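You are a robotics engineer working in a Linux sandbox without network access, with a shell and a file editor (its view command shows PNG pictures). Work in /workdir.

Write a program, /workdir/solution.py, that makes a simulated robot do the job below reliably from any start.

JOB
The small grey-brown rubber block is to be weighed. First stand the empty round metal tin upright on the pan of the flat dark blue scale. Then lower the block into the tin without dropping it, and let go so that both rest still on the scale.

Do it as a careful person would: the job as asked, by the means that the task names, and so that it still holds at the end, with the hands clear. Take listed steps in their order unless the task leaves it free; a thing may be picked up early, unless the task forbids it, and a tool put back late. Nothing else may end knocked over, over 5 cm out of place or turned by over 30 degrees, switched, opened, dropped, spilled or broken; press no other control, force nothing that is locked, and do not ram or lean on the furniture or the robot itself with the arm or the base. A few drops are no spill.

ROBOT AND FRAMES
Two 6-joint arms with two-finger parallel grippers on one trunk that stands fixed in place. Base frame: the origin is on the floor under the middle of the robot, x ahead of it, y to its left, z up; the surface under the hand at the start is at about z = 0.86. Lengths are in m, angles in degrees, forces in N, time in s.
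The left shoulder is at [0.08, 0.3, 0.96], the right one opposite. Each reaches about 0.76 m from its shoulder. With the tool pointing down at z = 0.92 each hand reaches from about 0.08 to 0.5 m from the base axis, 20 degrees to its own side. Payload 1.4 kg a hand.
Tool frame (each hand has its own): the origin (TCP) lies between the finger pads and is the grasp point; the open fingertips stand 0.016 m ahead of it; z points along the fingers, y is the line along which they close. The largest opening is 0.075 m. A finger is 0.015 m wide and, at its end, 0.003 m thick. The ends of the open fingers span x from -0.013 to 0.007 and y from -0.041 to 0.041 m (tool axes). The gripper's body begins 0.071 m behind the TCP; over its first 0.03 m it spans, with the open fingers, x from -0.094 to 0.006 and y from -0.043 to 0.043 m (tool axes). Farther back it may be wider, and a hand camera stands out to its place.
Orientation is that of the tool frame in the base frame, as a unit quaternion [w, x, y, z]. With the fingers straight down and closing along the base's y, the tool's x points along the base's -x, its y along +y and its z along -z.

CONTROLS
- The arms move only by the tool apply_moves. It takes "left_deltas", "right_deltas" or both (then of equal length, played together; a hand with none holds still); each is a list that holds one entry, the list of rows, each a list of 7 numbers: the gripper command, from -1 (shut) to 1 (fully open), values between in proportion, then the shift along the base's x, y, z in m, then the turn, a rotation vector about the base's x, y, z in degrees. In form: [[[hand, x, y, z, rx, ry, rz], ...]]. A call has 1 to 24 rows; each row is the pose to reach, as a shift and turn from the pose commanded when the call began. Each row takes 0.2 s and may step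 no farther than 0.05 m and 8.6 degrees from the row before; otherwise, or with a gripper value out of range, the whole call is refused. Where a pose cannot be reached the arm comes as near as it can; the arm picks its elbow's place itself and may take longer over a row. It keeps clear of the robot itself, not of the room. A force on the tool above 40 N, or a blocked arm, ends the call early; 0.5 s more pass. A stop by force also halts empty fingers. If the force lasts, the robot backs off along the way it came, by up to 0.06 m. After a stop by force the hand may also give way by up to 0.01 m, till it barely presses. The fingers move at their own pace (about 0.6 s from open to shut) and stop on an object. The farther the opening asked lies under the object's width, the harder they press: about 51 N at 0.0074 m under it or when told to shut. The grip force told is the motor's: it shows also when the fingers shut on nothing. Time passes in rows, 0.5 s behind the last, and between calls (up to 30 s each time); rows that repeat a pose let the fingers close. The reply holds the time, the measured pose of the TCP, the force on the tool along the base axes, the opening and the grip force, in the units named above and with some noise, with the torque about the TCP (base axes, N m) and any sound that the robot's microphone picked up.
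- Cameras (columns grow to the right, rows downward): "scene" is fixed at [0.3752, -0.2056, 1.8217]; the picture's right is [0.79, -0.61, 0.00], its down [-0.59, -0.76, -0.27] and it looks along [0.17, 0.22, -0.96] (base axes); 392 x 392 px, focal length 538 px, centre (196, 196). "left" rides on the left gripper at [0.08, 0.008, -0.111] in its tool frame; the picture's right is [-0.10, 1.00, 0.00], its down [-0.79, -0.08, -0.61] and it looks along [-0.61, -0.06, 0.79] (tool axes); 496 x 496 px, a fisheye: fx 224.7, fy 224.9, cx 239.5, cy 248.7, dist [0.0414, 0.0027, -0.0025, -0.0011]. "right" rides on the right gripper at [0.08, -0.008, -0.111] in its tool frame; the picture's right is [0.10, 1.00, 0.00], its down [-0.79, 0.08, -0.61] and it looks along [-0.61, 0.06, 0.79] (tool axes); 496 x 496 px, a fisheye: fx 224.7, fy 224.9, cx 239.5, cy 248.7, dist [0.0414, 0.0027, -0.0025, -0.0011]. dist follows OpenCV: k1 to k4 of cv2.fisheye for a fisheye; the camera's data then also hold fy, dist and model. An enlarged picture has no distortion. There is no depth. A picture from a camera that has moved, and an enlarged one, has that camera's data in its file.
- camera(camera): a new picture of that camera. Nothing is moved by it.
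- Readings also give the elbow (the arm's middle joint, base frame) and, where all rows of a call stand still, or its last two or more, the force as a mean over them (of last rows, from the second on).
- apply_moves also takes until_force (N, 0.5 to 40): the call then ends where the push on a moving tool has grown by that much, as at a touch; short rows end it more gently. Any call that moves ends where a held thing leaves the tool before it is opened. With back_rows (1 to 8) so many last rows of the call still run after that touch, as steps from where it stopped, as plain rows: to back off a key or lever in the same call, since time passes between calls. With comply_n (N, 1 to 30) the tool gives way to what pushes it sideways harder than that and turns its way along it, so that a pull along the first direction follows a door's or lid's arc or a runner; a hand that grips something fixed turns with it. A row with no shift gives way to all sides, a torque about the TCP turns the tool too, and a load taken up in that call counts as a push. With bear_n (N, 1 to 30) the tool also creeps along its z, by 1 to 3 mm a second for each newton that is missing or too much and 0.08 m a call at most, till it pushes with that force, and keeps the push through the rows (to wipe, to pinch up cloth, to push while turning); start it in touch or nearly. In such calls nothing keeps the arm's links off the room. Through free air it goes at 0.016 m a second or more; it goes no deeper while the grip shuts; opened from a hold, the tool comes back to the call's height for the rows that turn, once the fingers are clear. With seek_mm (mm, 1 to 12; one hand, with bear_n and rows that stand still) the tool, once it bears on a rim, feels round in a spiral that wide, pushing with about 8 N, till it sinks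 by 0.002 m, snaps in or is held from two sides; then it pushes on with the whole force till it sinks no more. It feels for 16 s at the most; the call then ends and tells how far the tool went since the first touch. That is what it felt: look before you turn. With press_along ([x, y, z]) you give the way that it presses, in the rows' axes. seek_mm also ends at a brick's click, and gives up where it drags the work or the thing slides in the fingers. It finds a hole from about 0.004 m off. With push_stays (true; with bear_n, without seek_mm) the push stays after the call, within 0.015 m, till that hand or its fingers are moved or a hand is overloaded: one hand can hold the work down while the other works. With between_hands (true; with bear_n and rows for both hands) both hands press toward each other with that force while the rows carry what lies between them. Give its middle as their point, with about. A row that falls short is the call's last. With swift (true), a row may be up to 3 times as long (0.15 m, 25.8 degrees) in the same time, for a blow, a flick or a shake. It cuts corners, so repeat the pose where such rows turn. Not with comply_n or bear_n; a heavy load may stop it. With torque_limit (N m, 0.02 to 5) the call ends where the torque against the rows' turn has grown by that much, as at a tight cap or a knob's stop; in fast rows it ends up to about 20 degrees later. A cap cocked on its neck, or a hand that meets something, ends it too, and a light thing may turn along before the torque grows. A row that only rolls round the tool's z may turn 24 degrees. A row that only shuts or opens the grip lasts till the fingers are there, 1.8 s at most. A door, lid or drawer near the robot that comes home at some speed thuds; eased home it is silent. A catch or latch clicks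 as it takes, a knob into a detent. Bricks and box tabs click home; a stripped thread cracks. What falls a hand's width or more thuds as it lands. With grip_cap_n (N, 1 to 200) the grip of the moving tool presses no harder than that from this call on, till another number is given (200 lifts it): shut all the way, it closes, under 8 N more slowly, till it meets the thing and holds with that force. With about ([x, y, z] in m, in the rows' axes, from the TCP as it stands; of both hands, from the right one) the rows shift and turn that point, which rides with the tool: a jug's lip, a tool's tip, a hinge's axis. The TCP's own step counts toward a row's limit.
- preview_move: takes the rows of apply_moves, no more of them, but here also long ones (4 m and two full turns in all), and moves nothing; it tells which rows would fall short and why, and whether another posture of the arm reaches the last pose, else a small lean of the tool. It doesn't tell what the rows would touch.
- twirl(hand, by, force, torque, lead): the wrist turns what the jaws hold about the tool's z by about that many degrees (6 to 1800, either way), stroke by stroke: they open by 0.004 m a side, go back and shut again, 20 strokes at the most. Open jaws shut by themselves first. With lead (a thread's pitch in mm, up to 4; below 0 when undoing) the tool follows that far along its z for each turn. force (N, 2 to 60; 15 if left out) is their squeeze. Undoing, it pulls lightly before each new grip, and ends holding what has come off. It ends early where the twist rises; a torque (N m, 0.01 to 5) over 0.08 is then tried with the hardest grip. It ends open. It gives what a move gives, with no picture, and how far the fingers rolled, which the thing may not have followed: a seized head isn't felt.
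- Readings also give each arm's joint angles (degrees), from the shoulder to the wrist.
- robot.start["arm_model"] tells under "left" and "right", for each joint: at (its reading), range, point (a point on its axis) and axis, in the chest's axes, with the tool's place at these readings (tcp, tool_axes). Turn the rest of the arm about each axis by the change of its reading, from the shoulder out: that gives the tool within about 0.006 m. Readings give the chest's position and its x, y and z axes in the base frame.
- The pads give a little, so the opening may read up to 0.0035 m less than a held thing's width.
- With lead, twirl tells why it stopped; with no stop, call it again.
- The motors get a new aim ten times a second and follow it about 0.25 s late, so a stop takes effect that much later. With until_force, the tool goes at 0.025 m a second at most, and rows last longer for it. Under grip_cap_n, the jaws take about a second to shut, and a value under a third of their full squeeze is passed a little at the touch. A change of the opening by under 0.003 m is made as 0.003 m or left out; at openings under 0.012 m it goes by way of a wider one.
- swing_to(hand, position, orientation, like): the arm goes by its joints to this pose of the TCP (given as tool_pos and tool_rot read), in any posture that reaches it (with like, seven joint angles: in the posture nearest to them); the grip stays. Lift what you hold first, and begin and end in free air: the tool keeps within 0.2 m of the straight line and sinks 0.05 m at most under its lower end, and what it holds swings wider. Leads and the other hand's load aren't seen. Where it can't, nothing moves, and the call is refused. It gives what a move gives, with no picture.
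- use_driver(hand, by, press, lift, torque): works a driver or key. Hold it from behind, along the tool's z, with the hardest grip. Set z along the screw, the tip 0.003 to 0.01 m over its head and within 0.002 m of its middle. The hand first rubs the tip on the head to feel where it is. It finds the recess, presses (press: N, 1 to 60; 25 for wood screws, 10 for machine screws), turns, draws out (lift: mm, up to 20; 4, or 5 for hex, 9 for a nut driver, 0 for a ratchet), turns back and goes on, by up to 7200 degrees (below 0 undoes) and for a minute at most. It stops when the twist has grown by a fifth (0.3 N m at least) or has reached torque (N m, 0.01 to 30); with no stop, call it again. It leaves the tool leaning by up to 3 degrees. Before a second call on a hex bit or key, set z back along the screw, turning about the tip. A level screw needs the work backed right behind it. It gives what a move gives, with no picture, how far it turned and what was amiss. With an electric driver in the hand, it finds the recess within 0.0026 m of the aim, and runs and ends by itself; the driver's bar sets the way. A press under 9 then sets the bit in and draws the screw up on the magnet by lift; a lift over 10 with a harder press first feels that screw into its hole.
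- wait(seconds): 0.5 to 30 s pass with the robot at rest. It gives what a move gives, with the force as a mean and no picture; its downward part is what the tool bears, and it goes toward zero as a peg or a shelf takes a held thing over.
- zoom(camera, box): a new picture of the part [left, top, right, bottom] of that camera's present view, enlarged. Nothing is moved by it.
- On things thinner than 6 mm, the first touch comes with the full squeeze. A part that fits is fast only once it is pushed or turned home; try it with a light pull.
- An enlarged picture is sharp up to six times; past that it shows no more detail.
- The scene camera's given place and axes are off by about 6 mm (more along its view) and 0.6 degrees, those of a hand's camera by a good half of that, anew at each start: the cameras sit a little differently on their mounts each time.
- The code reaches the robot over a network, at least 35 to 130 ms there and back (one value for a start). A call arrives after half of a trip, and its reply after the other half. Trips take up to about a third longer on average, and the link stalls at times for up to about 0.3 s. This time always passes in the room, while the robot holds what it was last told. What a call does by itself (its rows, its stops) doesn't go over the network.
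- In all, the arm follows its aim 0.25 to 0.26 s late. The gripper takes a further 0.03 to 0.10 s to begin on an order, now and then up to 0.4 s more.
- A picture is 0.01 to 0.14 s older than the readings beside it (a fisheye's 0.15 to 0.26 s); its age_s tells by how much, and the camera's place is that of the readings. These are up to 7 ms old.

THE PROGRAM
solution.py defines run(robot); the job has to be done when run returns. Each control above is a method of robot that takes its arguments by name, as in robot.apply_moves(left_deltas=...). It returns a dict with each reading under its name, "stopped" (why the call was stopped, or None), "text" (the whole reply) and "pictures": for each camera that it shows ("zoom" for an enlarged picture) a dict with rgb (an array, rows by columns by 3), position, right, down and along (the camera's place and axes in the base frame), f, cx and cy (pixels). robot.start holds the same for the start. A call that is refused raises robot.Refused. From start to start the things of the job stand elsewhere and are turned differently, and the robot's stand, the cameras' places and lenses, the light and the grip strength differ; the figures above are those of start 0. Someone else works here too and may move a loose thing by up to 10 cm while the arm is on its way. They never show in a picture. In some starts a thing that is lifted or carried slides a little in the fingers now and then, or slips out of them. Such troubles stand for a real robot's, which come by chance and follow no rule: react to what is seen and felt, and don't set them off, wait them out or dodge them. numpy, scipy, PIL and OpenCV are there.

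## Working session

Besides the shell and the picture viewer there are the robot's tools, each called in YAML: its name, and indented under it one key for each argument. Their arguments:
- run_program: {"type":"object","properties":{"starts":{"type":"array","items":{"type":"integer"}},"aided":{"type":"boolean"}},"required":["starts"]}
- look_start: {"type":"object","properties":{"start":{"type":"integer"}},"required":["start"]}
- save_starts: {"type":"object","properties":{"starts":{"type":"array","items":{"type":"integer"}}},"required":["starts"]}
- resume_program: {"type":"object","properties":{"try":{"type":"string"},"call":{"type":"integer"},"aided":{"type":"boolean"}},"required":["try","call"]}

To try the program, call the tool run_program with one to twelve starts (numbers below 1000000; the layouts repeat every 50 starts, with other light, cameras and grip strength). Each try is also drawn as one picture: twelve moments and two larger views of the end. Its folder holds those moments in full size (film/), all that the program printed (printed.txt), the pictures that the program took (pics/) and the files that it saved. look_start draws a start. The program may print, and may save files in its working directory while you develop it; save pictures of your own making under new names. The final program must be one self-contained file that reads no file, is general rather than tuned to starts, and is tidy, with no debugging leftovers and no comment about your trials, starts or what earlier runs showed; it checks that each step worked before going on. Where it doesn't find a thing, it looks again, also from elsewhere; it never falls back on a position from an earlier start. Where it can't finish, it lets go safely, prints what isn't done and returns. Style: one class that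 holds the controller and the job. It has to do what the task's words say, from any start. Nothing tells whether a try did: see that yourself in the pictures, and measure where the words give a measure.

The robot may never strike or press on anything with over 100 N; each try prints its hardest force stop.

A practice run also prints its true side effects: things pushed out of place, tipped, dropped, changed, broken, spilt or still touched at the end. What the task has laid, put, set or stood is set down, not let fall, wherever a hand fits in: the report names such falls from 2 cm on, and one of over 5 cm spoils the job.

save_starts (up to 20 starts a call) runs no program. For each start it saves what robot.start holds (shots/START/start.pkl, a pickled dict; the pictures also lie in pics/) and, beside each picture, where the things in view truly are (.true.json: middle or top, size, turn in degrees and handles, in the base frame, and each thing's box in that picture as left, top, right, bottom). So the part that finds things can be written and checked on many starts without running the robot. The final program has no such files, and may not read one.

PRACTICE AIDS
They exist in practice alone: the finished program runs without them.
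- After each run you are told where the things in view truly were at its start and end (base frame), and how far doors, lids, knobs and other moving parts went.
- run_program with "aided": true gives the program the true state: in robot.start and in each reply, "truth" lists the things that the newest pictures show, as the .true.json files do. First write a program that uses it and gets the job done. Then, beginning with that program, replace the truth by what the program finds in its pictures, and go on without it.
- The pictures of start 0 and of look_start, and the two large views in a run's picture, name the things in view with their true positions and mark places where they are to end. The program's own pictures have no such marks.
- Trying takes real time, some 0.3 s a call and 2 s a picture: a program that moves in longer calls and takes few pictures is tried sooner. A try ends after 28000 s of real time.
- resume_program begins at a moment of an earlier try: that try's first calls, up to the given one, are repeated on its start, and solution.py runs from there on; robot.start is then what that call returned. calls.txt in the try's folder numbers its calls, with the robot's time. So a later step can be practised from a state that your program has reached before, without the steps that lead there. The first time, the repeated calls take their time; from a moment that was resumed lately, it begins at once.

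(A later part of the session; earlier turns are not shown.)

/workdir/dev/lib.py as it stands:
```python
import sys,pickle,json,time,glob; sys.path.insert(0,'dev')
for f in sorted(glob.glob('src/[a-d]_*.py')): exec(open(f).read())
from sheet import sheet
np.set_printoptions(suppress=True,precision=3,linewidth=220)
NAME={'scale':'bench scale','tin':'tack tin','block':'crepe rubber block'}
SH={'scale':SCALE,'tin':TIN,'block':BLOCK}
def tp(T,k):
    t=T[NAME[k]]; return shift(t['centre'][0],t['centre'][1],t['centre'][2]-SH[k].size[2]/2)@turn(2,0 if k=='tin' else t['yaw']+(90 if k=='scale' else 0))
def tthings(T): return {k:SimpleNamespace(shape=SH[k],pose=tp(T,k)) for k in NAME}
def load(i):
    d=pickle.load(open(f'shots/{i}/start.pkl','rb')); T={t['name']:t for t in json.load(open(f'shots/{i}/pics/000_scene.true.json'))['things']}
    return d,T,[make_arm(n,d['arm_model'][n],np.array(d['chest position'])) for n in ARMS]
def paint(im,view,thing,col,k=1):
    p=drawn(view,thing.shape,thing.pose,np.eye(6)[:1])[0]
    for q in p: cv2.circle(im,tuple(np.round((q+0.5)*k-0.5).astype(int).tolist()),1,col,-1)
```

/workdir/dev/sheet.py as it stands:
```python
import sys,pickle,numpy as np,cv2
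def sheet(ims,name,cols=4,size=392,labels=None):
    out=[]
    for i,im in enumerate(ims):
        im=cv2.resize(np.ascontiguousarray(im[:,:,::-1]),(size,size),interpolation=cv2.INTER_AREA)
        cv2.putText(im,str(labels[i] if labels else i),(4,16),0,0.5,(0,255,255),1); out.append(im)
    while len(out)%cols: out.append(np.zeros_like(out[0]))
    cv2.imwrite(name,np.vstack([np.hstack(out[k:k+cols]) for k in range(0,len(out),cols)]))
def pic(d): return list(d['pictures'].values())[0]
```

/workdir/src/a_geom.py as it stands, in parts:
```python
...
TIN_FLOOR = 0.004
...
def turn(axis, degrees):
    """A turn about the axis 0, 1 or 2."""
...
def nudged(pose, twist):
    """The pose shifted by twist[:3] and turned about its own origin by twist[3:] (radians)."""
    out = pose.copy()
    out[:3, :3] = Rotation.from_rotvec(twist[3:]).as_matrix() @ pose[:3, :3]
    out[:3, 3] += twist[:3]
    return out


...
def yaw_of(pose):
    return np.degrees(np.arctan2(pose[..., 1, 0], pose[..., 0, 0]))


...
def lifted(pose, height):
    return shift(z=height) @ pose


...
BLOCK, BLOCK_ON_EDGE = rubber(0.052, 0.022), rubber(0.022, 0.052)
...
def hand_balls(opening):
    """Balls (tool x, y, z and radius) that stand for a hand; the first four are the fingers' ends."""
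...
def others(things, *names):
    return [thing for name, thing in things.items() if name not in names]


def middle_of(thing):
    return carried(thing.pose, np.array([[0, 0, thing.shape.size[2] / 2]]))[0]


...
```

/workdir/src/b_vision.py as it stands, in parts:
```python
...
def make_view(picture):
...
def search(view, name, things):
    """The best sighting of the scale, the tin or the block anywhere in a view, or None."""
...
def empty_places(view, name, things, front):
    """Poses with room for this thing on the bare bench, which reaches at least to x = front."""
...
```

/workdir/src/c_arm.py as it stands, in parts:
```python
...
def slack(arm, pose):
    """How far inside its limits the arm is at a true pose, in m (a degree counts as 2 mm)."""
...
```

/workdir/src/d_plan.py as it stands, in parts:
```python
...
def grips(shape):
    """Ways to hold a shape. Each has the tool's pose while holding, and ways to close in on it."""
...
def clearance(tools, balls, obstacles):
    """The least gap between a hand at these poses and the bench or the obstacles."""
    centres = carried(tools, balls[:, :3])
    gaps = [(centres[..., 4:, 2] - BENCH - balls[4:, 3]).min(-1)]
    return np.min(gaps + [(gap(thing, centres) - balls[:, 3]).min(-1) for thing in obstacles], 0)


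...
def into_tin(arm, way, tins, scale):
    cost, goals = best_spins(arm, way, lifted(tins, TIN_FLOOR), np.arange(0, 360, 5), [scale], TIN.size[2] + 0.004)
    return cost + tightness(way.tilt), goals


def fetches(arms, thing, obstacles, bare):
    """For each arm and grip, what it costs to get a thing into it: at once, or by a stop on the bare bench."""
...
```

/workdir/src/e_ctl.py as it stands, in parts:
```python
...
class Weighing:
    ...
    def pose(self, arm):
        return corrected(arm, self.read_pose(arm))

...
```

run_program:
  starts: [11,15,16,17,18,19,20,21,22,23,24,25]
  aided: true

```text
start 11: the program ran to its end; ended at 128 s after 88 calls; force stops 0; side effects: none; picture: runs/009_start11/film.png
truly, at the start (base frame, m): tack tin middle [0.683, -0.072, 0.885], turned 140.0 degrees; bench scale pan top [0.598, 0.229, 0.882], turned -90.0 degrees; crepe rubber block middle [0.382, -0.038, 0.871], turned -88.0 degrees; bench scale tare button middle [0.479, 0.151, 0.883], slid to -0.0 (shut 0.0, open 0.002); tissue sheet middle [0.54, -0.41, 0.86], its own corners [[0.678, -0.553, 0.86], [0.662, -0.253, 0.86], [0.402, -0.267, 0.86], [0.418, -0.567, 0.86]], 100% lying open; bench scale middle [0.58, 0.229, 0.871], turned -90.0 degrees; inspection ticket middle [0.79, -0.26, 0.86], turned -87.0 degrees; inspection ticket middle [0.79, -0.37, 0.86], turned -89.0 degrees; inspection ticket middle [0.79, -0.15, 0.86], turned -89.0 degrees
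truly, at the end (base frame, m): tack tin middle [0.591, 0.231, 0.907], turned -155.0 degrees; bench scale pan top [0.598, 0.229, 0.882], turned -90.0 degrees; crepe rubber block middle [0.591, 0.231, 0.897], turned -10.0 degrees; tissue sheet middle [0.54, -0.41, 0.86], its own corners [[0.678, -0.553, 0.86], [0.662, -0.253, 0.86], [0.402, -0.267, 0.86], [0.418, -0.567, 0.86]], 100% lying open; bench scale tare button middle [0.479, 0.151, 0.883], slid to -0.0 (shut 0.0, open 0.002); bench scale middle [0.58, 0.229, 0.871], turned -90.0 degrees
truly, parts that move: bench scale tare button slides from 0 (shut) to 2 (open) mm: -0 at the start, -0 to -0 on the way, -0 at the end
STEP tin right c4.5 tilt50 lean14 final False goal[0.54 0.01 0.86] sl32/94
STEP tin left c1.4 tilt30 lean6 final True goal[0.596 0.231 0.882] sl32/33
STEP block left c1.4 tilt30 lean0 final True goal[0.599 0.23  0.886] sl102/42
The tin stands on the pan, with the block in it.

start 15: the program ran to its end; ended at 130 s after 88 calls; force stops 0; side effects: none; picture: runs/009_start15/film.png
truly, at the start (base frame, m): tack tin middle [0.569, -0.059, 0.885], turned 161.0 degrees; bench scale pan top [0.564, 0.15, 0.882], turned -90.0 degrees; crepe rubber block middle [0.434, -0.053, 0.871], turned -137.0 degrees; tissue sheet middle [0.59, -0.41, 0.86], its own corners [[0.728, -0.553, 0.86], [0.712, -0.253, 0.86], [0.452, -0.267, 0.86], [0.468, -0.567, 0.86]], 100% lying open; bench scale tare button middle [0.445, 0.072, 0.883], slid to -0.0 (shut 0.0, open 0.002); bench scale middle [0.546, 0.15, 0.871], turned -90.0 degrees; inspection ticket middle [0.84, -0.26, 0.86], turned -87.0 degrees; inspection ticket middle [0.84, -0.37, 0.86], turned -89.0 degrees
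truly, at the end (base frame, m): tack tin middle [0.552, 0.151, 0.907], turned -169.0 degrees; bench scale pan top [0.564, 0.15, 0.882], turned -90.0 degrees; crepe rubber block middle [0.552, 0.151, 0.897], turned 165.0 degrees; tissue sheet middle [0.59, -0.41, 0.86], its own corners [[0.728, -0.553, 0.86], [0.712, -0.253, 0.86], [0.452, -0.267, 0.86], [0.468, -0.567, 0.86]], 100% lying open; bench scale middle [0.546, 0.15, 0.871], turned -90.0 degrees
truly, parts that move: bench scale tare button slides from 0 (shut) to 2 (open) mm: -0 at the start, -0 to -0 on the way, -0 at the end
STEP tin left c3.6 tilt45 lean6 final True goal[0.541 0.153 0.882] sl36/119
STEP block right c3.3 tilt20 lean0 final False goal[ 0.44 -0.03  0.86] sl79/59
STEP block left c1.1 tilt25 lean0 final True goal[0.548 0.153 0.886] sl36/39
The tin stands on the pan, with the block in it.

start 16: the program ran to its end; ended at 99 s after 69 calls; force stops 0; side effects: none; picture: runs/009_start16/film.png
truly, at the start (base frame, m): tack tin middle [0.622, -0.081, 0.885], turned -120.0 degrees; bench scale pan top [0.548, 0.129, 0.882], turned -90.0 degrees; crepe rubber block middle [0.473, -0.044, 0.871], turned -175.0 degrees; bench scale tare button middle [0.429, 0.051, 0.883], slid to -0.0 (shut 0.0, open 0.002); bench scale middle [0.53, 0.129, 0.871], turned -90.0 degrees; tissue sheet middle [0.49, -0.61, 0.86], its own corners [[0.628, -0.753, 0.86], [0.612, -0.453, 0.86], [0.352, -0.467, 0.86], [0.368, -0.767, 0.86]], 100% lying open; inspection ticket middle [0.74, -0.35, 0.86], turned -89.0 degrees; inspection ticket middle [0.74, -0.46, 0.86], turned -87.0 degrees; inspection ticket middle [0.74, -0.57, 0.86], turned -89.0 degrees
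truly, at the end (base frame, m): tack tin middle [0.541, 0.135, 0.907], turned -92.0 degrees; bench scale pan top [0.548, 0.129, 0.882], turned -90.0 degrees; crepe rubber block middle [0.542, 0.135, 0.897], turned 159.0 degrees; tissue sheet middle [0.49, -0.61, 0.86], its own corners [[0.628, -0.753, 0.86], [0.612, -0.453, 0.86], [0.352, -0.467, 0.86], [0.368, -0.767, 0.86]], 100% lying open
truly, parts that move: bench scale tare button slides from 0 (shut) to 2 (open) mm: -0 at the start, -0 to -0 on the way, -0 at the end; detector switch turns from 0 (shut) to 90 (open) degrees: 0 at the start, 0 to 0 on the way, 0 at the end
STEP tin right c3.4 tilt50 lean6 final True goal[0.534 0.119 0.882] sl62/26
STEP block left c3.0 tilt30 lean0 final True goal[0.536 0.123 0.886] sl10/58
The tin stands on the pan, with the block in it.

start 17: the program ran to its end; ended at 128 s after 87 calls; force stops 0; side effects: none; picture: runs/009_start17/film.png
truly, at the start (base frame, m): tack tin middle [0.735, -0.09, 0.885], turned -82.0 degrees; bench scale pan top [0.598, 0.178, 0.882], turned -90.0 degrees; crepe rubber block middle [0.425, -0.126, 0.871], turned 93.0 degrees; tissue sheet middle [0.54, -0.46, 0.86], its own corners [[0.678, -0.603, 0.86], [0.662, -0.303, 0.86], [0.402, -0.317, 0.86], [0.418, -0.617, 0.86]], 100% lying open; bench scale tare button middle [0.479, 0.1, 0.883], slid to -0.0 (shut 0.0, open 0.002); bench scale middle [0.58, 0.178, 0.871], turned -90.0 degrees; inspection ticket middle [0.79, -0.31, 0.86], turned -87.0 degrees; inspection ticket middle [0.79, -0.2, 0.86], turned -89.0 degrees; inspection ticket middle [0.79, -0.42, 0.86], turned -89.0 degrees
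truly, at the end (base frame, m): tack tin middle [0.595, 0.179, 0.907], turned -13.0 degrees; bench scale pan top [0.598, 0.178, 0.882], turned -90.0 degrees; crepe rubber block middle [0.595, 0.18, 0.897], turned 163.0 degrees; tissue sheet middle [0.54, -0.46, 0.86], its own corners [[0.678, -0.603, 0.86], [0.662, -0.303, 0.86], [0.402, -0.317, 0.86], [0.418, -0.617, 0.86]], 100% lying open; bench scale tare button middle [0.479, 0.1, 0.883], slid to -0.0 (shut 0.0, open 0.002); bench scale middle [0.58, 0.178, 0.871], turned -90.0 degrees
truly, parts that move: bench scale tare button slides from 0 (shut) to 2 (open) mm: -0 at the start, -0 to -0 on the way, -0 at the end; detector switch turns from 0 (shut) to 90 (open) degrees: 0 at the start, 0 to 0 on the way, 0 at the end
STEP tin right c7.0 tilt50 lean30 final False goal[ 0.5  -0.03  0.86] sl23/149
STEP tin left c1.4 tilt30 lean6 final True goal[0.599 0.178 0.882] sl54/37
STEP block left c1.6 tilt30 lean0 final True goal[0.605 0.177 0.886] sl26/39
The tin stands on the pan, with the block in it.

start 18: the program ran to its end; ended at 138 s after 92 calls; force stops 0; side effects: none; picture: runs/009_start18/film.png
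truly, at the start (base frame, m): tack tin middle [0.616, -0.211, 0.885], turned 40.0 degrees; bench scale pan top [0.598, 0.131, 0.882], turned -90.0 degrees; crepe rubber block middle [0.465, -0.146, 0.871], turned -95.0 degrees; tissue sheet middle [0.54, -0.46, 0.86], its own corners [[0.678, -0.603, 0.86], [0.662, -0.303, 0.86], [0.402, -0.317, 0.86], [0.418, -0.617, 0.86]], 100% lying open; bench scale middle [0.58, 0.131, 0.871], turned -90.0 degrees; bench scale tare button middle [0.479, 0.053, 0.883], slid to -0.0 (shut 0.0, open 0.002); inspection ticket middle [0.79, -0.31, 0.86], turned -87.0 degrees; inspection ticket middle [0.79, -0.2, 0.86], turned -89.0 degrees; inspection ticket middle [0.79, -0.42, 0.86], turned -89.0 degrees
truly, at the end (base frame, m): tack tin middle [0.568, 0.122, 0.907], turned 43.0 degrees; bench scale pan top [0.598, 0.131, 0.882], turned -90.0 degrees; crepe rubber block middle [0.568, 0.122, 0.897], turned 159.0 degrees; tissue sheet middle [0.54, -0.46, 0.86], its own corners [[0.678, -0.603, 0.86], [0.662, -0.303, 0.86], [0.402, -0.317, 0.86], [0.418, -0.617, 0.86]], 100% lying open
truly, parts that move: bench scale tare button slides from 0 (shut) to 2 (open) mm: -0 at the start, -0 to -0 on the way, -0 at the end; detector switch turns from 0 (shut) to 90 (open) degrees: 0 at the start, 0 to 0 on the way, 0 at the end
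STEP tin right c7.1 tilt50 lean6 final True goal[0.565 0.131 0.882] sl95/20
STEP block right c5.3 tilt25 lean0 final False goal[ 0.5  -0.05  0.86] sl63/30
STEP block left c1.9 tilt34 lean0 final True goal[0.571 0.132 0.886] sl30/42
The tin stands on the pan, with the block in it.

start 19: the program ran to its end; ended at 108 s after 70 calls; force stops 0; side effects: none; picture: runs/009_start19/film.png
truly, at the start (base frame, m): tack tin middle [0.449, -0.228, 0.885], turned -27.0 degrees; bench scale pan top [0.452, 0.1, 0.882], turned -90.0 degrees; crepe rubber block middle [0.391, -0.109, 0.871], turned -174.0 degrees; bench scale middle [0.434, 0.1, 0.871], turned -90.0 degrees; tissue sheet middle [0.49, -0.46, 0.86], its own corners [[0.628, -0.603, 0.86], [0.612, -0.303, 0.86], [0.352, -0.317, 0.86], [0.368, -0.617, 0.86]], 100% lying open; bench scale tare button middle [0.333, 0.022, 0.883], slid to -0.0 (shut 0.0, open 0.002); ink pad middle [0.754, 0.07, 0.868], turned -90.0 degrees; inspection ticket middle [0.74, -0.31, 0.86], turned -87.0 degrees; inspection ticket middle [0.74, -0.2, 0.86], turned -89.0 degrees
truly, at the end (base frame, m): tack tin middle [0.454, 0.104, 0.907], turned 26.0 degrees; bench scale pan top [0.452, 0.1, 0.882], turned -90.0 degrees; crepe rubber block middle [0.454, 0.104, 0.897], turned -135.0 degrees; tissue sheet middle [0.49, -0.46, 0.86], its own corners [[0.628, -0.603, 0.86], [0.612, -0.303, 0.86], [0.352, -0.317, 0.86], [0.368, -0.617, 0.86]], 100% lying open; bench scale middle [0.434, 0.1, 0.871], turned -90.0 degrees
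truly, parts that move: bench scale tare button slides from 0 (shut) to 2 (open) mm: -0 at the start, -0 to -0 on the way, -0 at the end; detector switch turns from 0 (shut) to 90 (open) degrees: 0 at the start, 0 to 0 on the way, 0 at the end
STEP tin right c1.5 tilt30 lean6 final True goal[0.461 0.11  0.882] sl119/30
STEP block left c1.5 tilt25 lean0 final True goal[0.462 0.113 0.886] sl16/98
Setback: the block is not where it was
STEP block right c2.8 tilt34 lean0 final True goal[0.461 0.113 0.886] sl87/29
The tin stands on the pan, with the block in it.

start 20: the program ran to its end; ended at 107 s after 74 calls; force stops 0; side effects: none; picture: runs/009_start20/film.png
truly, at the start (base frame, m): tack tin middle [0.515, -0.269, 0.885], turned 89.0 degrees; bench scale pan top [0.598, -0.04, 0.882], turned -90.0 degrees; crepe rubber block middle [0.396, -0.258, 0.871], turned -154.0 degrees; bench scale tare button middle [0.479, -0.118, 0.883], slid to -0.0 (shut 0.0, open 0.002); tissue sheet middle [0.54, -0.51, 0.86], its own corners [[0.678, -0.653, 0.86], [0.662, -0.353, 0.86], [0.402, -0.367, 0.86], [0.418, -0.667, 0.86]], 100% lying open; bench scale middle [0.58, -0.04, 0.871], turned -90.0 degrees
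truly, at the end (base frame, m): tack tin middle [0.568, -0.049, 0.907], turned 105.0 degrees; bench scale pan top [0.598, -0.04, 0.882], turned -90.0 degrees; crepe rubber block middle [0.568, -0.049, 0.897], turned -155.0 degrees; tissue sheet middle [0.54, -0.51, 0.86], its own corners [[0.678, -0.653, 0.86], [0.662, -0.353, 0.86], [0.402, -0.367, 0.86], [0.418, -0.667, 0.86]], 100% lying open; bench scale tare button middle [0.479, -0.118, 0.883], slid to -0.0 (shut 0.0, open 0.002)
truly, parts that move: bench scale tare button slides from 0 (shut) to 2 (open) mm: -0 at the start, -0 to -0 on the way, -0 at the end; detector switch turns from 0 (shut) to 90 (open) degrees: 0 at the start, 0 to 0 on the way, 0 at the end
STEP tin right c3.6 tilt30 lean6 final True goal[ 0.561 -0.069  0.882] sl111/28
Setback: the tin is not where it was
STEP tin right c4.2 tilt38 lean6 final True goal[ 0.561 -0.058  0.882] sl79/47
STEP block right c3.2 tilt34 lean0 final True goal[ 0.569 -0.057  0.886] sl82/26
The tin stands on the pan, with the block in it.

start 21: the program ran to its end; ended at 151 s after 97 calls; force stops 0; side effects: none; picture: runs/009_start21/film.png
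truly, at the start (base frame, m): tack tin middle [0.69, -0.138, 0.885], turned 89.0 degrees; bench scale pan top [0.598, 0.143, 0.882], turned -90.0 degrees; crepe rubber block middle [0.528, -0.069, 0.871], turned 67.0 degrees; tissue sheet middle [0.54, -0.46, 0.86], its own corners [[0.678, -0.603, 0.86], [0.662, -0.303, 0.86], [0.402, -0.317, 0.86], [0.418, -0.617, 0.86]], 100% lying open; bench scale middle [0.58, 0.143, 0.871], turned -90.0 degrees; bench scale tare button middle [0.479, 0.065, 0.883], slid to -0.0 (shut 0.0, open 0.002); inspection ticket middle [0.79, -0.31, 0.86], turned -87.0 degrees; inspection ticket middle [0.79, -0.2, 0.86], turned -89.0 degrees; inspection ticket middle [0.79, -0.42, 0.86], turned -89.0 degrees
truly, at the end (base frame, m): tack tin middle [0.571, 0.131, 0.907], turned 109.0 degrees; bench scale pan top [0.598, 0.143, 0.882], turned -90.0 degrees; crepe rubber block middle [0.571, 0.131, 0.897], turned -21.0 degrees; tissue sheet middle [0.54, -0.46, 0.86], its own corners [[0.678, -0.603, 0.86], [0.662, -0.303, 0.86], [0.402, -0.317, 0.86], [0.418, -0.617, 0.86]], 100% lying open
truly, parts that move: bench scale tare button slides from 0 (shut) to 2 (open) mm: -0 at the start, -0 to -0 on the way, -0 at the end; detector switch turns from 0 (shut) to 90 (open) degrees: 0 at the start, 0 to 0 on the way, 0 at the end
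STEP tin right c5.9 tilt50 lean6 final True goal[0.562 0.118 0.882] sl33/21
STEP block right c4.1 tilt30 lean0 final False goal[ 0.5  -0.05  0.86] sl38/51
Setback: the block is not where it was
STEP block right c4.6 tilt25 lean0 final False goal[ 0.5  -0.05  0.86] sl88/36
STEP block left c1.6 tilt30 lean0 final True goal[0.571 0.117 0.886] sl20/41
The tin stands on the pan, with the block in it.

start 22: the program ran to its end; ended at 72 s after 48 calls; force stops 0; side effects: none; picture: runs/009_start22/film.png
truly, at the start (base frame, m): tack tin middle [0.74, -0.212, 0.885], turned -7.0 degrees; bench scale pan top [0.648, 0.014, 0.882], turned -90.0 degrees; crepe rubber block middle [0.545, -0.255, 0.871], turned -58.0 degrees; bench scale tare button middle [0.529, -0.064, 0.883], slid to -0.0 (shut 0.0, open 0.002); tissue sheet middle [0.59, -0.51, 0.86], its own corners [[0.728, -0.653, 0.86], [0.712, -0.353, 0.86], [0.452, -0.367, 0.86], [0.468, -0.667, 0.86]], 100% lying open; bench scale middle [0.63, 0.014, 0.871], turned -90.0 degrees; inspection ticket middle [0.84, -0.25, 0.86], turned -89.0 degrees; inspection ticket middle [0.84, -0.36, 0.86], turned -87.0 degrees
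truly, at the end (base frame, m): tack tin middle [0.616, -0.016, 0.907], turned 40.0 degrees; bench scale pan top [0.648, 0.014, 0.882], turned -90.0 degrees; crepe rubber block middle [0.545, -0.255, 0.871], turned -58.0 degrees; tissue sheet middle [0.59, -0.51, 0.86], its own corners [[0.728, -0.653, 0.86], [0.712, -0.353, 0.86], [0.452, -0.367, 0.86], [0.468, -0.667, 0.86]], 100% lying open
truly, parts that move: bench scale tare button slides from 0 (shut) to 2 (open) mm: -0 at the start, -0 to -0 on the way, -0 at the end; detector switch turns from 0 (shut) to 90 (open) degrees: 0 at the start, 0 to 0 on the way, 0 at the end
STEP tin right c13.0 tilt50 lean22 final True goal[ 0.622 -0.019  0.882] sl25/36
Setback: no way is found to move the block
Setback: no way is found to move the block
Setback: no way is found to move the block
Setback: no way is found to move the block
Setback: no way is found to move the block
Setback: no way is found to move the block
Setback: no way is found to move the block
Setback: no way is found to move the block
Setback: no way is found to move the block
Setback: no way is found to move the block
Setback: no way is found to move the block
Setback: no way is found to move the block
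Setback: no way is found to move the block
Setback: no way is found to move the block
Setback: no way is found to move the block
Not done: the block was not seen to rest in the tin.

start 23: the program ran to its end; ended at 160 s after 99 calls; force stops 0; side effects: none; picture: runs/009_start23/film.png
truly, at the start (base frame, m): tack tin middle [0.654, -0.115, 0.885], turned -84.0 degrees; bench scale pan top [0.56, 0.1, 0.882], turned -90.0 degrees; crepe rubber block middle [0.515, -0.136, 0.871], turned 90.0 degrees; tissue sheet middle [0.54, -0.46, 0.86], its own corners [[0.678, -0.603, 0.86], [0.662, -0.303, 0.86], [0.402, -0.317, 0.86], [0.418, -0.617, 0.86]], 100% lying open; bench scale middle [0.542, 0.1, 0.871], turned -90.0 degrees; bench scale tare button middle [0.441, 0.022, 0.883], slid to -0.0 (shut 0.0, open 0.002); inspection ticket middle [0.79, -0.31, 0.86], turned -87.0 degrees; inspection ticket middle [0.79, -0.2, 0.86], turned -89.0 degrees; inspection ticket middle [0.79, -0.42, 0.86], turned -89.0 degrees
truly, at the end (base frame, m): tack tin middle [0.556, 0.103, 0.907], turned -72.0 degrees; bench scale pan top [0.56, 0.1, 0.882], turned -90.0 degrees; crepe rubber block middle [0.556, 0.103, 0.897], turned -21.0 degrees; tissue sheet middle [0.54, -0.46, 0.86], its own corners [[0.678, -0.603, 0.86], [0.662, -0.303, 0.86], [0.402, -0.317, 0.86], [0.418, -0.617, 0.86]], 100% lying open
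truly, parts that move: bench scale tare button slides from 0 (shut) to 2 (open) mm: -0 at the start, -0 to -0 on the way, -0 at the end; detector switch turns from 0 (shut) to 90 (open) degrees: 0 at the start, 0 to 0 on the way, 0 at the end
STEP tin right c4.9 tilt50 lean6 final True goal[0.554 0.094 0.882] sl28/27
STEP block right c4.3 tilt30 lean0 final False goal[ 0.46 -0.09  0.86] sl30/92
Setback: the block is not where it was
STEP block right c4.9 tilt42 lean0 final False goal[ 0.46 -0.09  0.86] sl27/86
STEP block left c1.1 tilt30 lean0 final True goal[0.555 0.098 0.886] sl29/52
The tin stands on the pan, with the block in it.

start 24: the program ran to its end; ended at 106 s after 67 calls; force stops 0; side effects: none; picture: runs/009_start24/film.png
truly, at the start (base frame, m): tack tin middle [0.665, -0.029, 0.885], turned -97.0 degrees; bench scale pan top [0.648, 0.311, 0.882], turned -90.0 degrees; crepe rubber block middle [0.484, 0.048, 0.871], turned 22.0 degrees; bench scale tare button middle [0.529, 0.233, 0.883], slid to -0.0 (shut 0.0, open 0.002); tissue sheet middle [0.59, -0.41, 0.86], its own corners [[0.728, -0.553, 0.86], [0.712, -0.253, 0.86], [0.452, -0.267, 0.86], [0.468, -0.567, 0.86]], 100% lying open; bench scale middle [0.63, 0.311, 0.871], turned -90.0 degrees; inspection ticket middle [0.84, -0.26, 0.86], turned -87.0 degrees; inspection ticket middle [0.84, -0.37, 0.86], turned -89.0 degrees
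truly, at the end (base frame, m): tack tin middle [0.612, 0.314, 0.907], turned -32.0 degrees; bench scale pan top [0.648, 0.311, 0.882], turned -90.0 degrees; crepe rubber block middle [0.612, 0.314, 0.897], turned -1.0 degrees; tissue sheet middle [0.59, -0.41, 0.86], its own corners [[0.728, -0.553, 0.86], [0.712, -0.253, 0.86], [0.452, -0.267, 0.86], [0.468, -0.567, 0.86]], 100% lying open; bench scale tare button middle [0.529, 0.233, 0.883], slid to -0.0 (shut 0.0, open 0.002); bench scale middle [0.63, 0.311, 0.871], turned -90.0 degrees
truly, parts that move: bench scale tare button slides from 0 (shut) to 2 (open) mm: -0 at the start, -0 to -0 on the way, -0 at the end
STEP tin left c5.5 tilt50 lean22 final True goal[0.611 0.314 0.882] sl27/93
STEP block left c2.8 tilt34 lean0 final True goal[0.613 0.314 0.886] sl61/34
The tin stands on the pan, with the block in it.

start 25: the program ran to its end; ended at 144 s after 96 calls; force stops 0; side effects: none; picture: runs/009_start25/film.png
truly, at the start (base frame, m): tack tin middle [0.662, -0.058, 0.885], turned 164.0 degrees; bench scale pan top [0.598, 0.164, 0.882], turned -90.0 degrees; crepe rubber block middle [0.524, -0.105, 0.871], turned -160.0 degrees; tissue sheet middle [0.54, -0.46, 0.86], its own corners [[0.678, -0.603, 0.86], [0.662, -0.303, 0.86], [0.402, -0.317, 0.86], [0.418, -0.617, 0.86]], 100% lying open; bench scale tare button middle [0.479, 0.086, 0.883], slid to -0.0 (shut 0.0, open 0.002); bench scale middle [0.58, 0.164, 0.871], turned -90.0 degrees; inspection ticket middle [0.79, -0.31, 0.86], turned -87.0 degrees; inspection ticket middle [0.79, -0.2, 0.86], turned -89.0 degrees; inspection ticket middle [0.79, -0.42, 0.86], turned -89.0 degrees
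truly, at the end (base frame, m): tack tin middle [0.565, 0.149, 0.907], turned 171.0 degrees; bench scale pan top [0.598, 0.164, 0.882], turned -90.0 degrees; crepe rubber block middle [0.565, 0.149, 0.897], turned 165.0 degrees; tissue sheet middle [0.54, -0.46, 0.86], its own corners [[0.678, -0.603, 0.86], [0.662, -0.303, 0.86], [0.402, -0.317, 0.86], [0.418, -0.617, 0.86]], 100% lying open
truly, parts that move: bench scale tare button slides from 0 (shut) to 2 (open) mm: -0 at the start, -0 to -0 on the way, -0 at the end; detector switch turns from 0 (shut) to 90 (open) degrees: 0 at the start, 0 to 0 on the way, 0 at the end
STEP tin right c7.1 tilt50 lean6 final True goal[0.568 0.147 0.882] sl37/12
STEP block right c4.3 tilt30 lean0 final False goal[ 0.5  -0.01  0.86] sl84/38
Setback: the block is not where it was
STEP block right c5.0 tilt34 lean0 final False goal[ 0.5  -0.01  0.86] sl52/48
STEP block left c1.8 tilt30 lean0 final True goal[0.573 0.152 0.886] sl36/33
The tin stands on the pan, with the block in it.
```

```bash
cd /workdir && grep -E "SURVEY|CALIB|STEP|SEEN|LOAD|LOWERED" runs/009_start22/dbg.txt | cut -c1-260 | head -14; echo; for i in 19 20 21 23 25; do echo == $i; grep -B4 -A1 SETBACK runs/009_start$i/dbg.txt | cut -c1-200; done; grep -h "SEEN" runs/009_*/dbg.txt | awk '{print $2,$(NF-1),$NF}' | sort | uniq -c | sort -k2,2 -k4,4 -k3,3n | awk '{printf "%s/%s:%sx%s  ",$2,$4,$3,$1}'
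```

```text
SURVEY {'scale': ([0.638, 0.014, 0.871], 0, 0, 0.63, 0.022), 'tin': ([0.746, -0.212, 0.885], 0, 0, 0.78, 0.05), 'block': ([0.552, -0.253, 0.871], -59, 0, 0.6, 0.022)} {'tin': 6, 'block': 19}
CALIB left [ 4.  -2.1 -4.7] [ 7.7  0.4  5.5  1.  -2.9 -2.8]
CALIB right [-2.1 -0.1  3.7] [ 7.1 -2.   3.7 -0.1 -1.4  0.8]
STEP tin right c13.0 tilt50 lean22 final True goal[ 0.622 -0.019  0.882] sl25/36
 SEEN tin [ 0.75  -0.215  0.887] off 6 0.028
 SEEN tin [ 0.75  -0.215  0.887] off 0 0.009
 LOWERED [ 0.3 -0.3 -0.5  0.  -0.4 -0.2]
 LOAD [ 3.2 -3.2 -4.6 -3.   0.1  0. ] seen [ 0.723 -0.222  0.89 ]
 LOAD [ 2.5 -3.4 -5.  -3.2  0.2 -0. ] seen [ 0.621 -0.022  0.934]
 SEEN scale [0.638 0.017 0.873] off 3 0.035
 LOWERED [ 2.8  1.   0.6  0.4 -1.1  0.1]
SURVEY {'scale': ([0.638, 0.014, 0.871], 0, 0, 0.63, 0.022), 'tin': ([0.623, -0.016, 0.907], 0, 0, 0.75, 0.05), 'block': ([0.552, -0.253, 0.871], -59, 0, 0.6, 0.022)} {'tin': 5, 'block': 20}
SURVEY {'scale': ([0.638, 0.014, 0.871], 0, 0, 0.63, 0.022), 'tin': ([0.623, -0.016, 0.907], 0, 0, 0.75, 0.05), 'block': ([0.552, -0.253, 0.871], -59, 0, 0.6, 0.022)} {'tin': 5, 'block': 20}
SURVEY {'scale': ([0.638, 0.014, 0.871], 0, 0, 0.63, 0.022), 'tin': ([0.623, -0.016, 0.907], 0, 0, 0.75, 0.05), 'block': ([0.552, -0.253, 0.871], -58, 0, 0.6, 0.022)} {'tin': 5, 'block': 20}

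== 19
 SEEN block [ 0.402 -0.117  0.872] off 18 0.028
  [36 59s] send5 l w0.0749 F[-4.4, 6.7, -1.5] tcp[ 0.396 -0.108  0.91 ] lag[0.8 2.9 5.1] sl1 tin[0.455, 0.104, 0.907]t0f0.882 block[0.392, -0.189, 0.871]t0f0.86
     fit 11 block m0.03 sh0.90 su2.7 [  2.1 -20.1   3.3   0.    0.1   2.2]
     fit 11 block m0.00 sh1.00 su0.0 [-0.   0.2 -0.   0.  -0.  -0.1]
SETBACK the block is not where it was
  [38 60s] send2 l w0.0749 F[-3.7, 6.5, -1.2] tcp[ 0.396 -0.108  0.91 ] lag[0.7 2.8 5.2] sl1 tin[0.455, 0.104, 0.907]t0f0.882 block[0.392, -0.189, 0.871]t0f0.86
== 20
CALIB right [ 5.  -0.7 -6.5] [-5.9 -5.4 -3.8 -1.4  1.3 -0.5]
STEP tin right c3.6 tilt30 lean6 final True goal[ 0.561 -0.069  0.882] sl111/28
  [11 22s] send7 r w0.0441 F[4.8, 1.7, 1.3] tcp[ 0.486 -0.225  0.96 ] lag[-0.5 -0.4 -2.9] sl87 tin[0.571, -0.244, 0.885]t0f0.86 block[0.396, -0.258, 0.871]t0f0.86
     fit 5 tin m0.68 sh0.93 su5.2 [36.1 19.6  1.3 -0.4  0.2  0. ]
SETBACK the tin is not where it was
  [13 24s] send2 r w0.056 F[-0.1, -0.3, 0.0] tcp[ 0.486 -0.225  0.96 ] lag[-0.6 -0.  -3.3] sl87 tin[0.59, -0.235, 0.885]t0f0.86 block[0.396, -0.258, 0.871]t0f0.86
== 21
 SEEN block [ 0.527 -0.079  0.874] off 5 0.028
  [39 64s] send4 r w0.0751 F[1.1, 0.2, 2.0] tcp[ 0.529 -0.083  0.912] lag[ 2.6 -2.2  6.9] sl30 tin[0.571, 0.13, 0.907]t0f0.882 block[0.45, -0.101, 0.871]t0f0.86
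     fit 11 block m0.09 sh0.94 su3.7 [-5.1 17.6 11.3  0.4 -0.3  2.9]
     fit 11 block m0.07 sh1.00 su1.2 [ 0.6 -5.5 -3.7 -0.1  0.  -0.2]
SETBACK the block is not where it was
  [41 66s] send2 r w0.0751 F[0.5, 0.3, 2.1] tcp[ 0.529 -0.083  0.912] lag[ 2.6 -2.1  6.7] sl30 tin[0.571, 0.13, 0.907]t0f0.882 block[0.45, -0.101, 0.871]t0f0.86
== 23
 SEEN block [ 0.516 -0.136  0.87 ] off 1 0.028
  [39 66s] send5 r w0.075 F[0.0, -0.5, 2.3] tcp[ 0.518 -0.14   0.91 ] lag[ 1.3 -2.   8.3] sl22 tin[0.557, 0.102, 0.907]t0f0.882 block[0.522, -0.074, 0.871]t0f0.86
     fit 11 block m0.53 sh1.00 su7.0 [ 5.3 54.7  4.1 -0.4 -0.4 -0.4]
     fit 11 block m0.19 sh1.00 su2.1 [14.8 -5.4 -2.7 -0.1  0.2 -0.7]
SETBACK the block is not where it was
  [41 68s] send2 r w0.075 F[-0.3, -0.3, 1.4] tcp[ 0.518 -0.139  0.91 ] lag[ 1.2 -1.9  8.1] sl22 tin[0.557, 0.102, 0.907]t0f0.882 block[0.522, -0.074, 0.871]t0f0.86
== 25
STEP block right c4.3 tilt30 lean0 final False goal[ 0.5  -0.01  0.86] sl84/38
  [34 57s] send16 r w0.0749 F[3.4, 1.2, 1.9] tcp[ 0.524 -0.101  0.943] lag[1.3 1.4 1. ] sl62 tin[0.566, 0.147, 0.907]t0f0.882 block[0.566, -0.152, 0.871]t0f0.86
     fit 10 block m0.14 sh1.00 su5.8 [ 28.  -36.1   3.5  -0.2   0.3  -2.8]
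     fit 10 block m0.06 sh1.00 su4.4 [ -9.2 -30.4  -6.5   0.4   0.1  -4.7]
SETBACK the block is not where it was
  [36 58s] send2 r w0.0749 F[3.5, 0.8, 1.8] tcp[ 0.524 -0.101  0.942] lag[1.2 1.3 0.9] sl62 tin[0.566, 0.147, 0.907]t0f0.882 block[0.586, -0.171, 0.871]t0f0.86
block/0.009:1x7  block/0.009:2x8  block/0.009:3x1  block/0.028:1x1  block/0.028:3x4  block/0.028:4x2  block/0.028:5x5  block/0.028:6x1  block/0.028:7x2  block/0.028:9x1  block/0.028:12x1  block/0.028:16x1  block/0.028:18x1  scale/0.035:0x1  scale/0.035:2x2  scale/0.035:3x2  scale/0.035:4x4  scale/0.035:5x2  scale/0.035:9x1  tin/0.009:0x1  tin/0.009:1x9  tin/0.009:2x4  tin/0.028:5x3  tin/0.028:6x2  tin/0.028:7x3  tin/0.028:8x2  tin/0.028:9x1  tin/0.028:11x1  tin/0.028:12x1  tin/0.028:16x1  tin/0.035:2x1  tin/0.035:3x2  tin/0.035:4x5  tin/0.035:5x4  tin/0.035:6x8  tin/0.035:7x1  tin/0.035:9x1  
```

```bash
cd /workdir && cat > dev/t22.py <<'E'
exec(open('dev/lib.py').read())
d,T,arms=load(22)
for a,e in zip(arms,([7.7,0.4,5.5,1,-2.9,-2.8],[7.1,-2,3.7,-0.1,-1.4,0.8])): a.error=nudged(np.eye(4),np.array(e)/[1e3,1e3,1e3,57.3,57.3,57.3])
P,F=pickle.load(open('runs/009_start22/log.pkl','rb'))
v=make_view(P[-1]); things={}
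for k in NAME: things[k]=search(v,k,things)
print({k:middle_of(t) for k,t in things.items()}, yaw_of(things['scale'].pose))
front=0.5
bare={k:empty_places(v,k,things,front) for k in('tin','block')}
print(bare['block'][:,:2,3].round(2).tolist())
for o in fetches(arms,things['block'],others(things,'block'),bare['block']):
    print(o.arm.name,o.way.tilt,'pick %.1f cost %.1f'%(o.pick,o.cost),into_tin(o.arm,o.way,things['tin'].pose[None],things['scale'])[0])
arm=arms[1]
for way in grips(BLOCK)[-4:]:
    G=lifted(things['tin'].pose,TIN_FLOOR)@turn(2,np.arange(0,360,5))@way.hold
    s=slack(arm,G); s2=slack(arm,lifted(G,0.054)); k=np.argmax(np.minimum(s,s2+0.005)); print(way.tilt,k*5,s[k],s2[k],clearance(G[k],hand_balls(way.opening),[things['scale']]))
E
python dev/t22.py
```

```text
{'scale': array([0.638, 0.015, 0.871]), 'tin': array([ 0.623, -0.016,  0.907]), 'block': array([ 0.552, -0.253,  0.871])} -0.2597384710095084
[[0.56, -0.21], [0.58, -0.21], [0.6, -0.21], [0.62, -0.21], [0.64, -0.21], [0.56, -0.19], [0.58, -0.19], [0.6, -0.19], [0.62, -0.19], [0.64, -0.19], [0.56, -0.17], [0.58, -0.17], [0.6, -0.17], [0.62, -0.17], [0.64, -0.17], [0.56, 0.21], [0.58, 0.21], [0.6, 0.21], [0.62, 0.21], [0.64, 0.21]]
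left 0 pick inf cost inf [inf]
left 10 pick inf cost inf [inf]
left 20 pick inf cost inf [inf]
left 25 pick inf cost inf [inf]
left 30 pick inf cost inf [inf]
left 34 pick inf cost inf [inf]
left 38 pick inf cost inf [inf]
left 42 pick inf cost inf [inf]
left 46 pick inf cost inf [inf]
right 0 pick inf cost 10.4 [inf]
right 10 pick 2.2 cost 2.2 [inf]
right 20 pick 0.8 cost 0.8 [inf]
right 25 pick 0.7 cost 0.7 [inf]
right 30 pick 0.7 cost 0.7 [inf]
right 34 pick 0.7 cost 0.7 [inf]
right 38 pick 0.8 cost 0.8 [inf]
right 42 pick 0.9 cost 0.9 [inf]
right 46 pick 1.0 cost 1.0 [inf]
34 30 -0.03236385979462364 -0.0525862302276604 0.011816150290220113
38 30 -0.01683895938454616 -0.03693054831727427 0.012152043014426978
42 30 -0.0005556110482510812 -0.02042341126320857 0.01247257930190961
46 30 0.015433437238047576 -0.004072593146961956 0.012778633481836072
```

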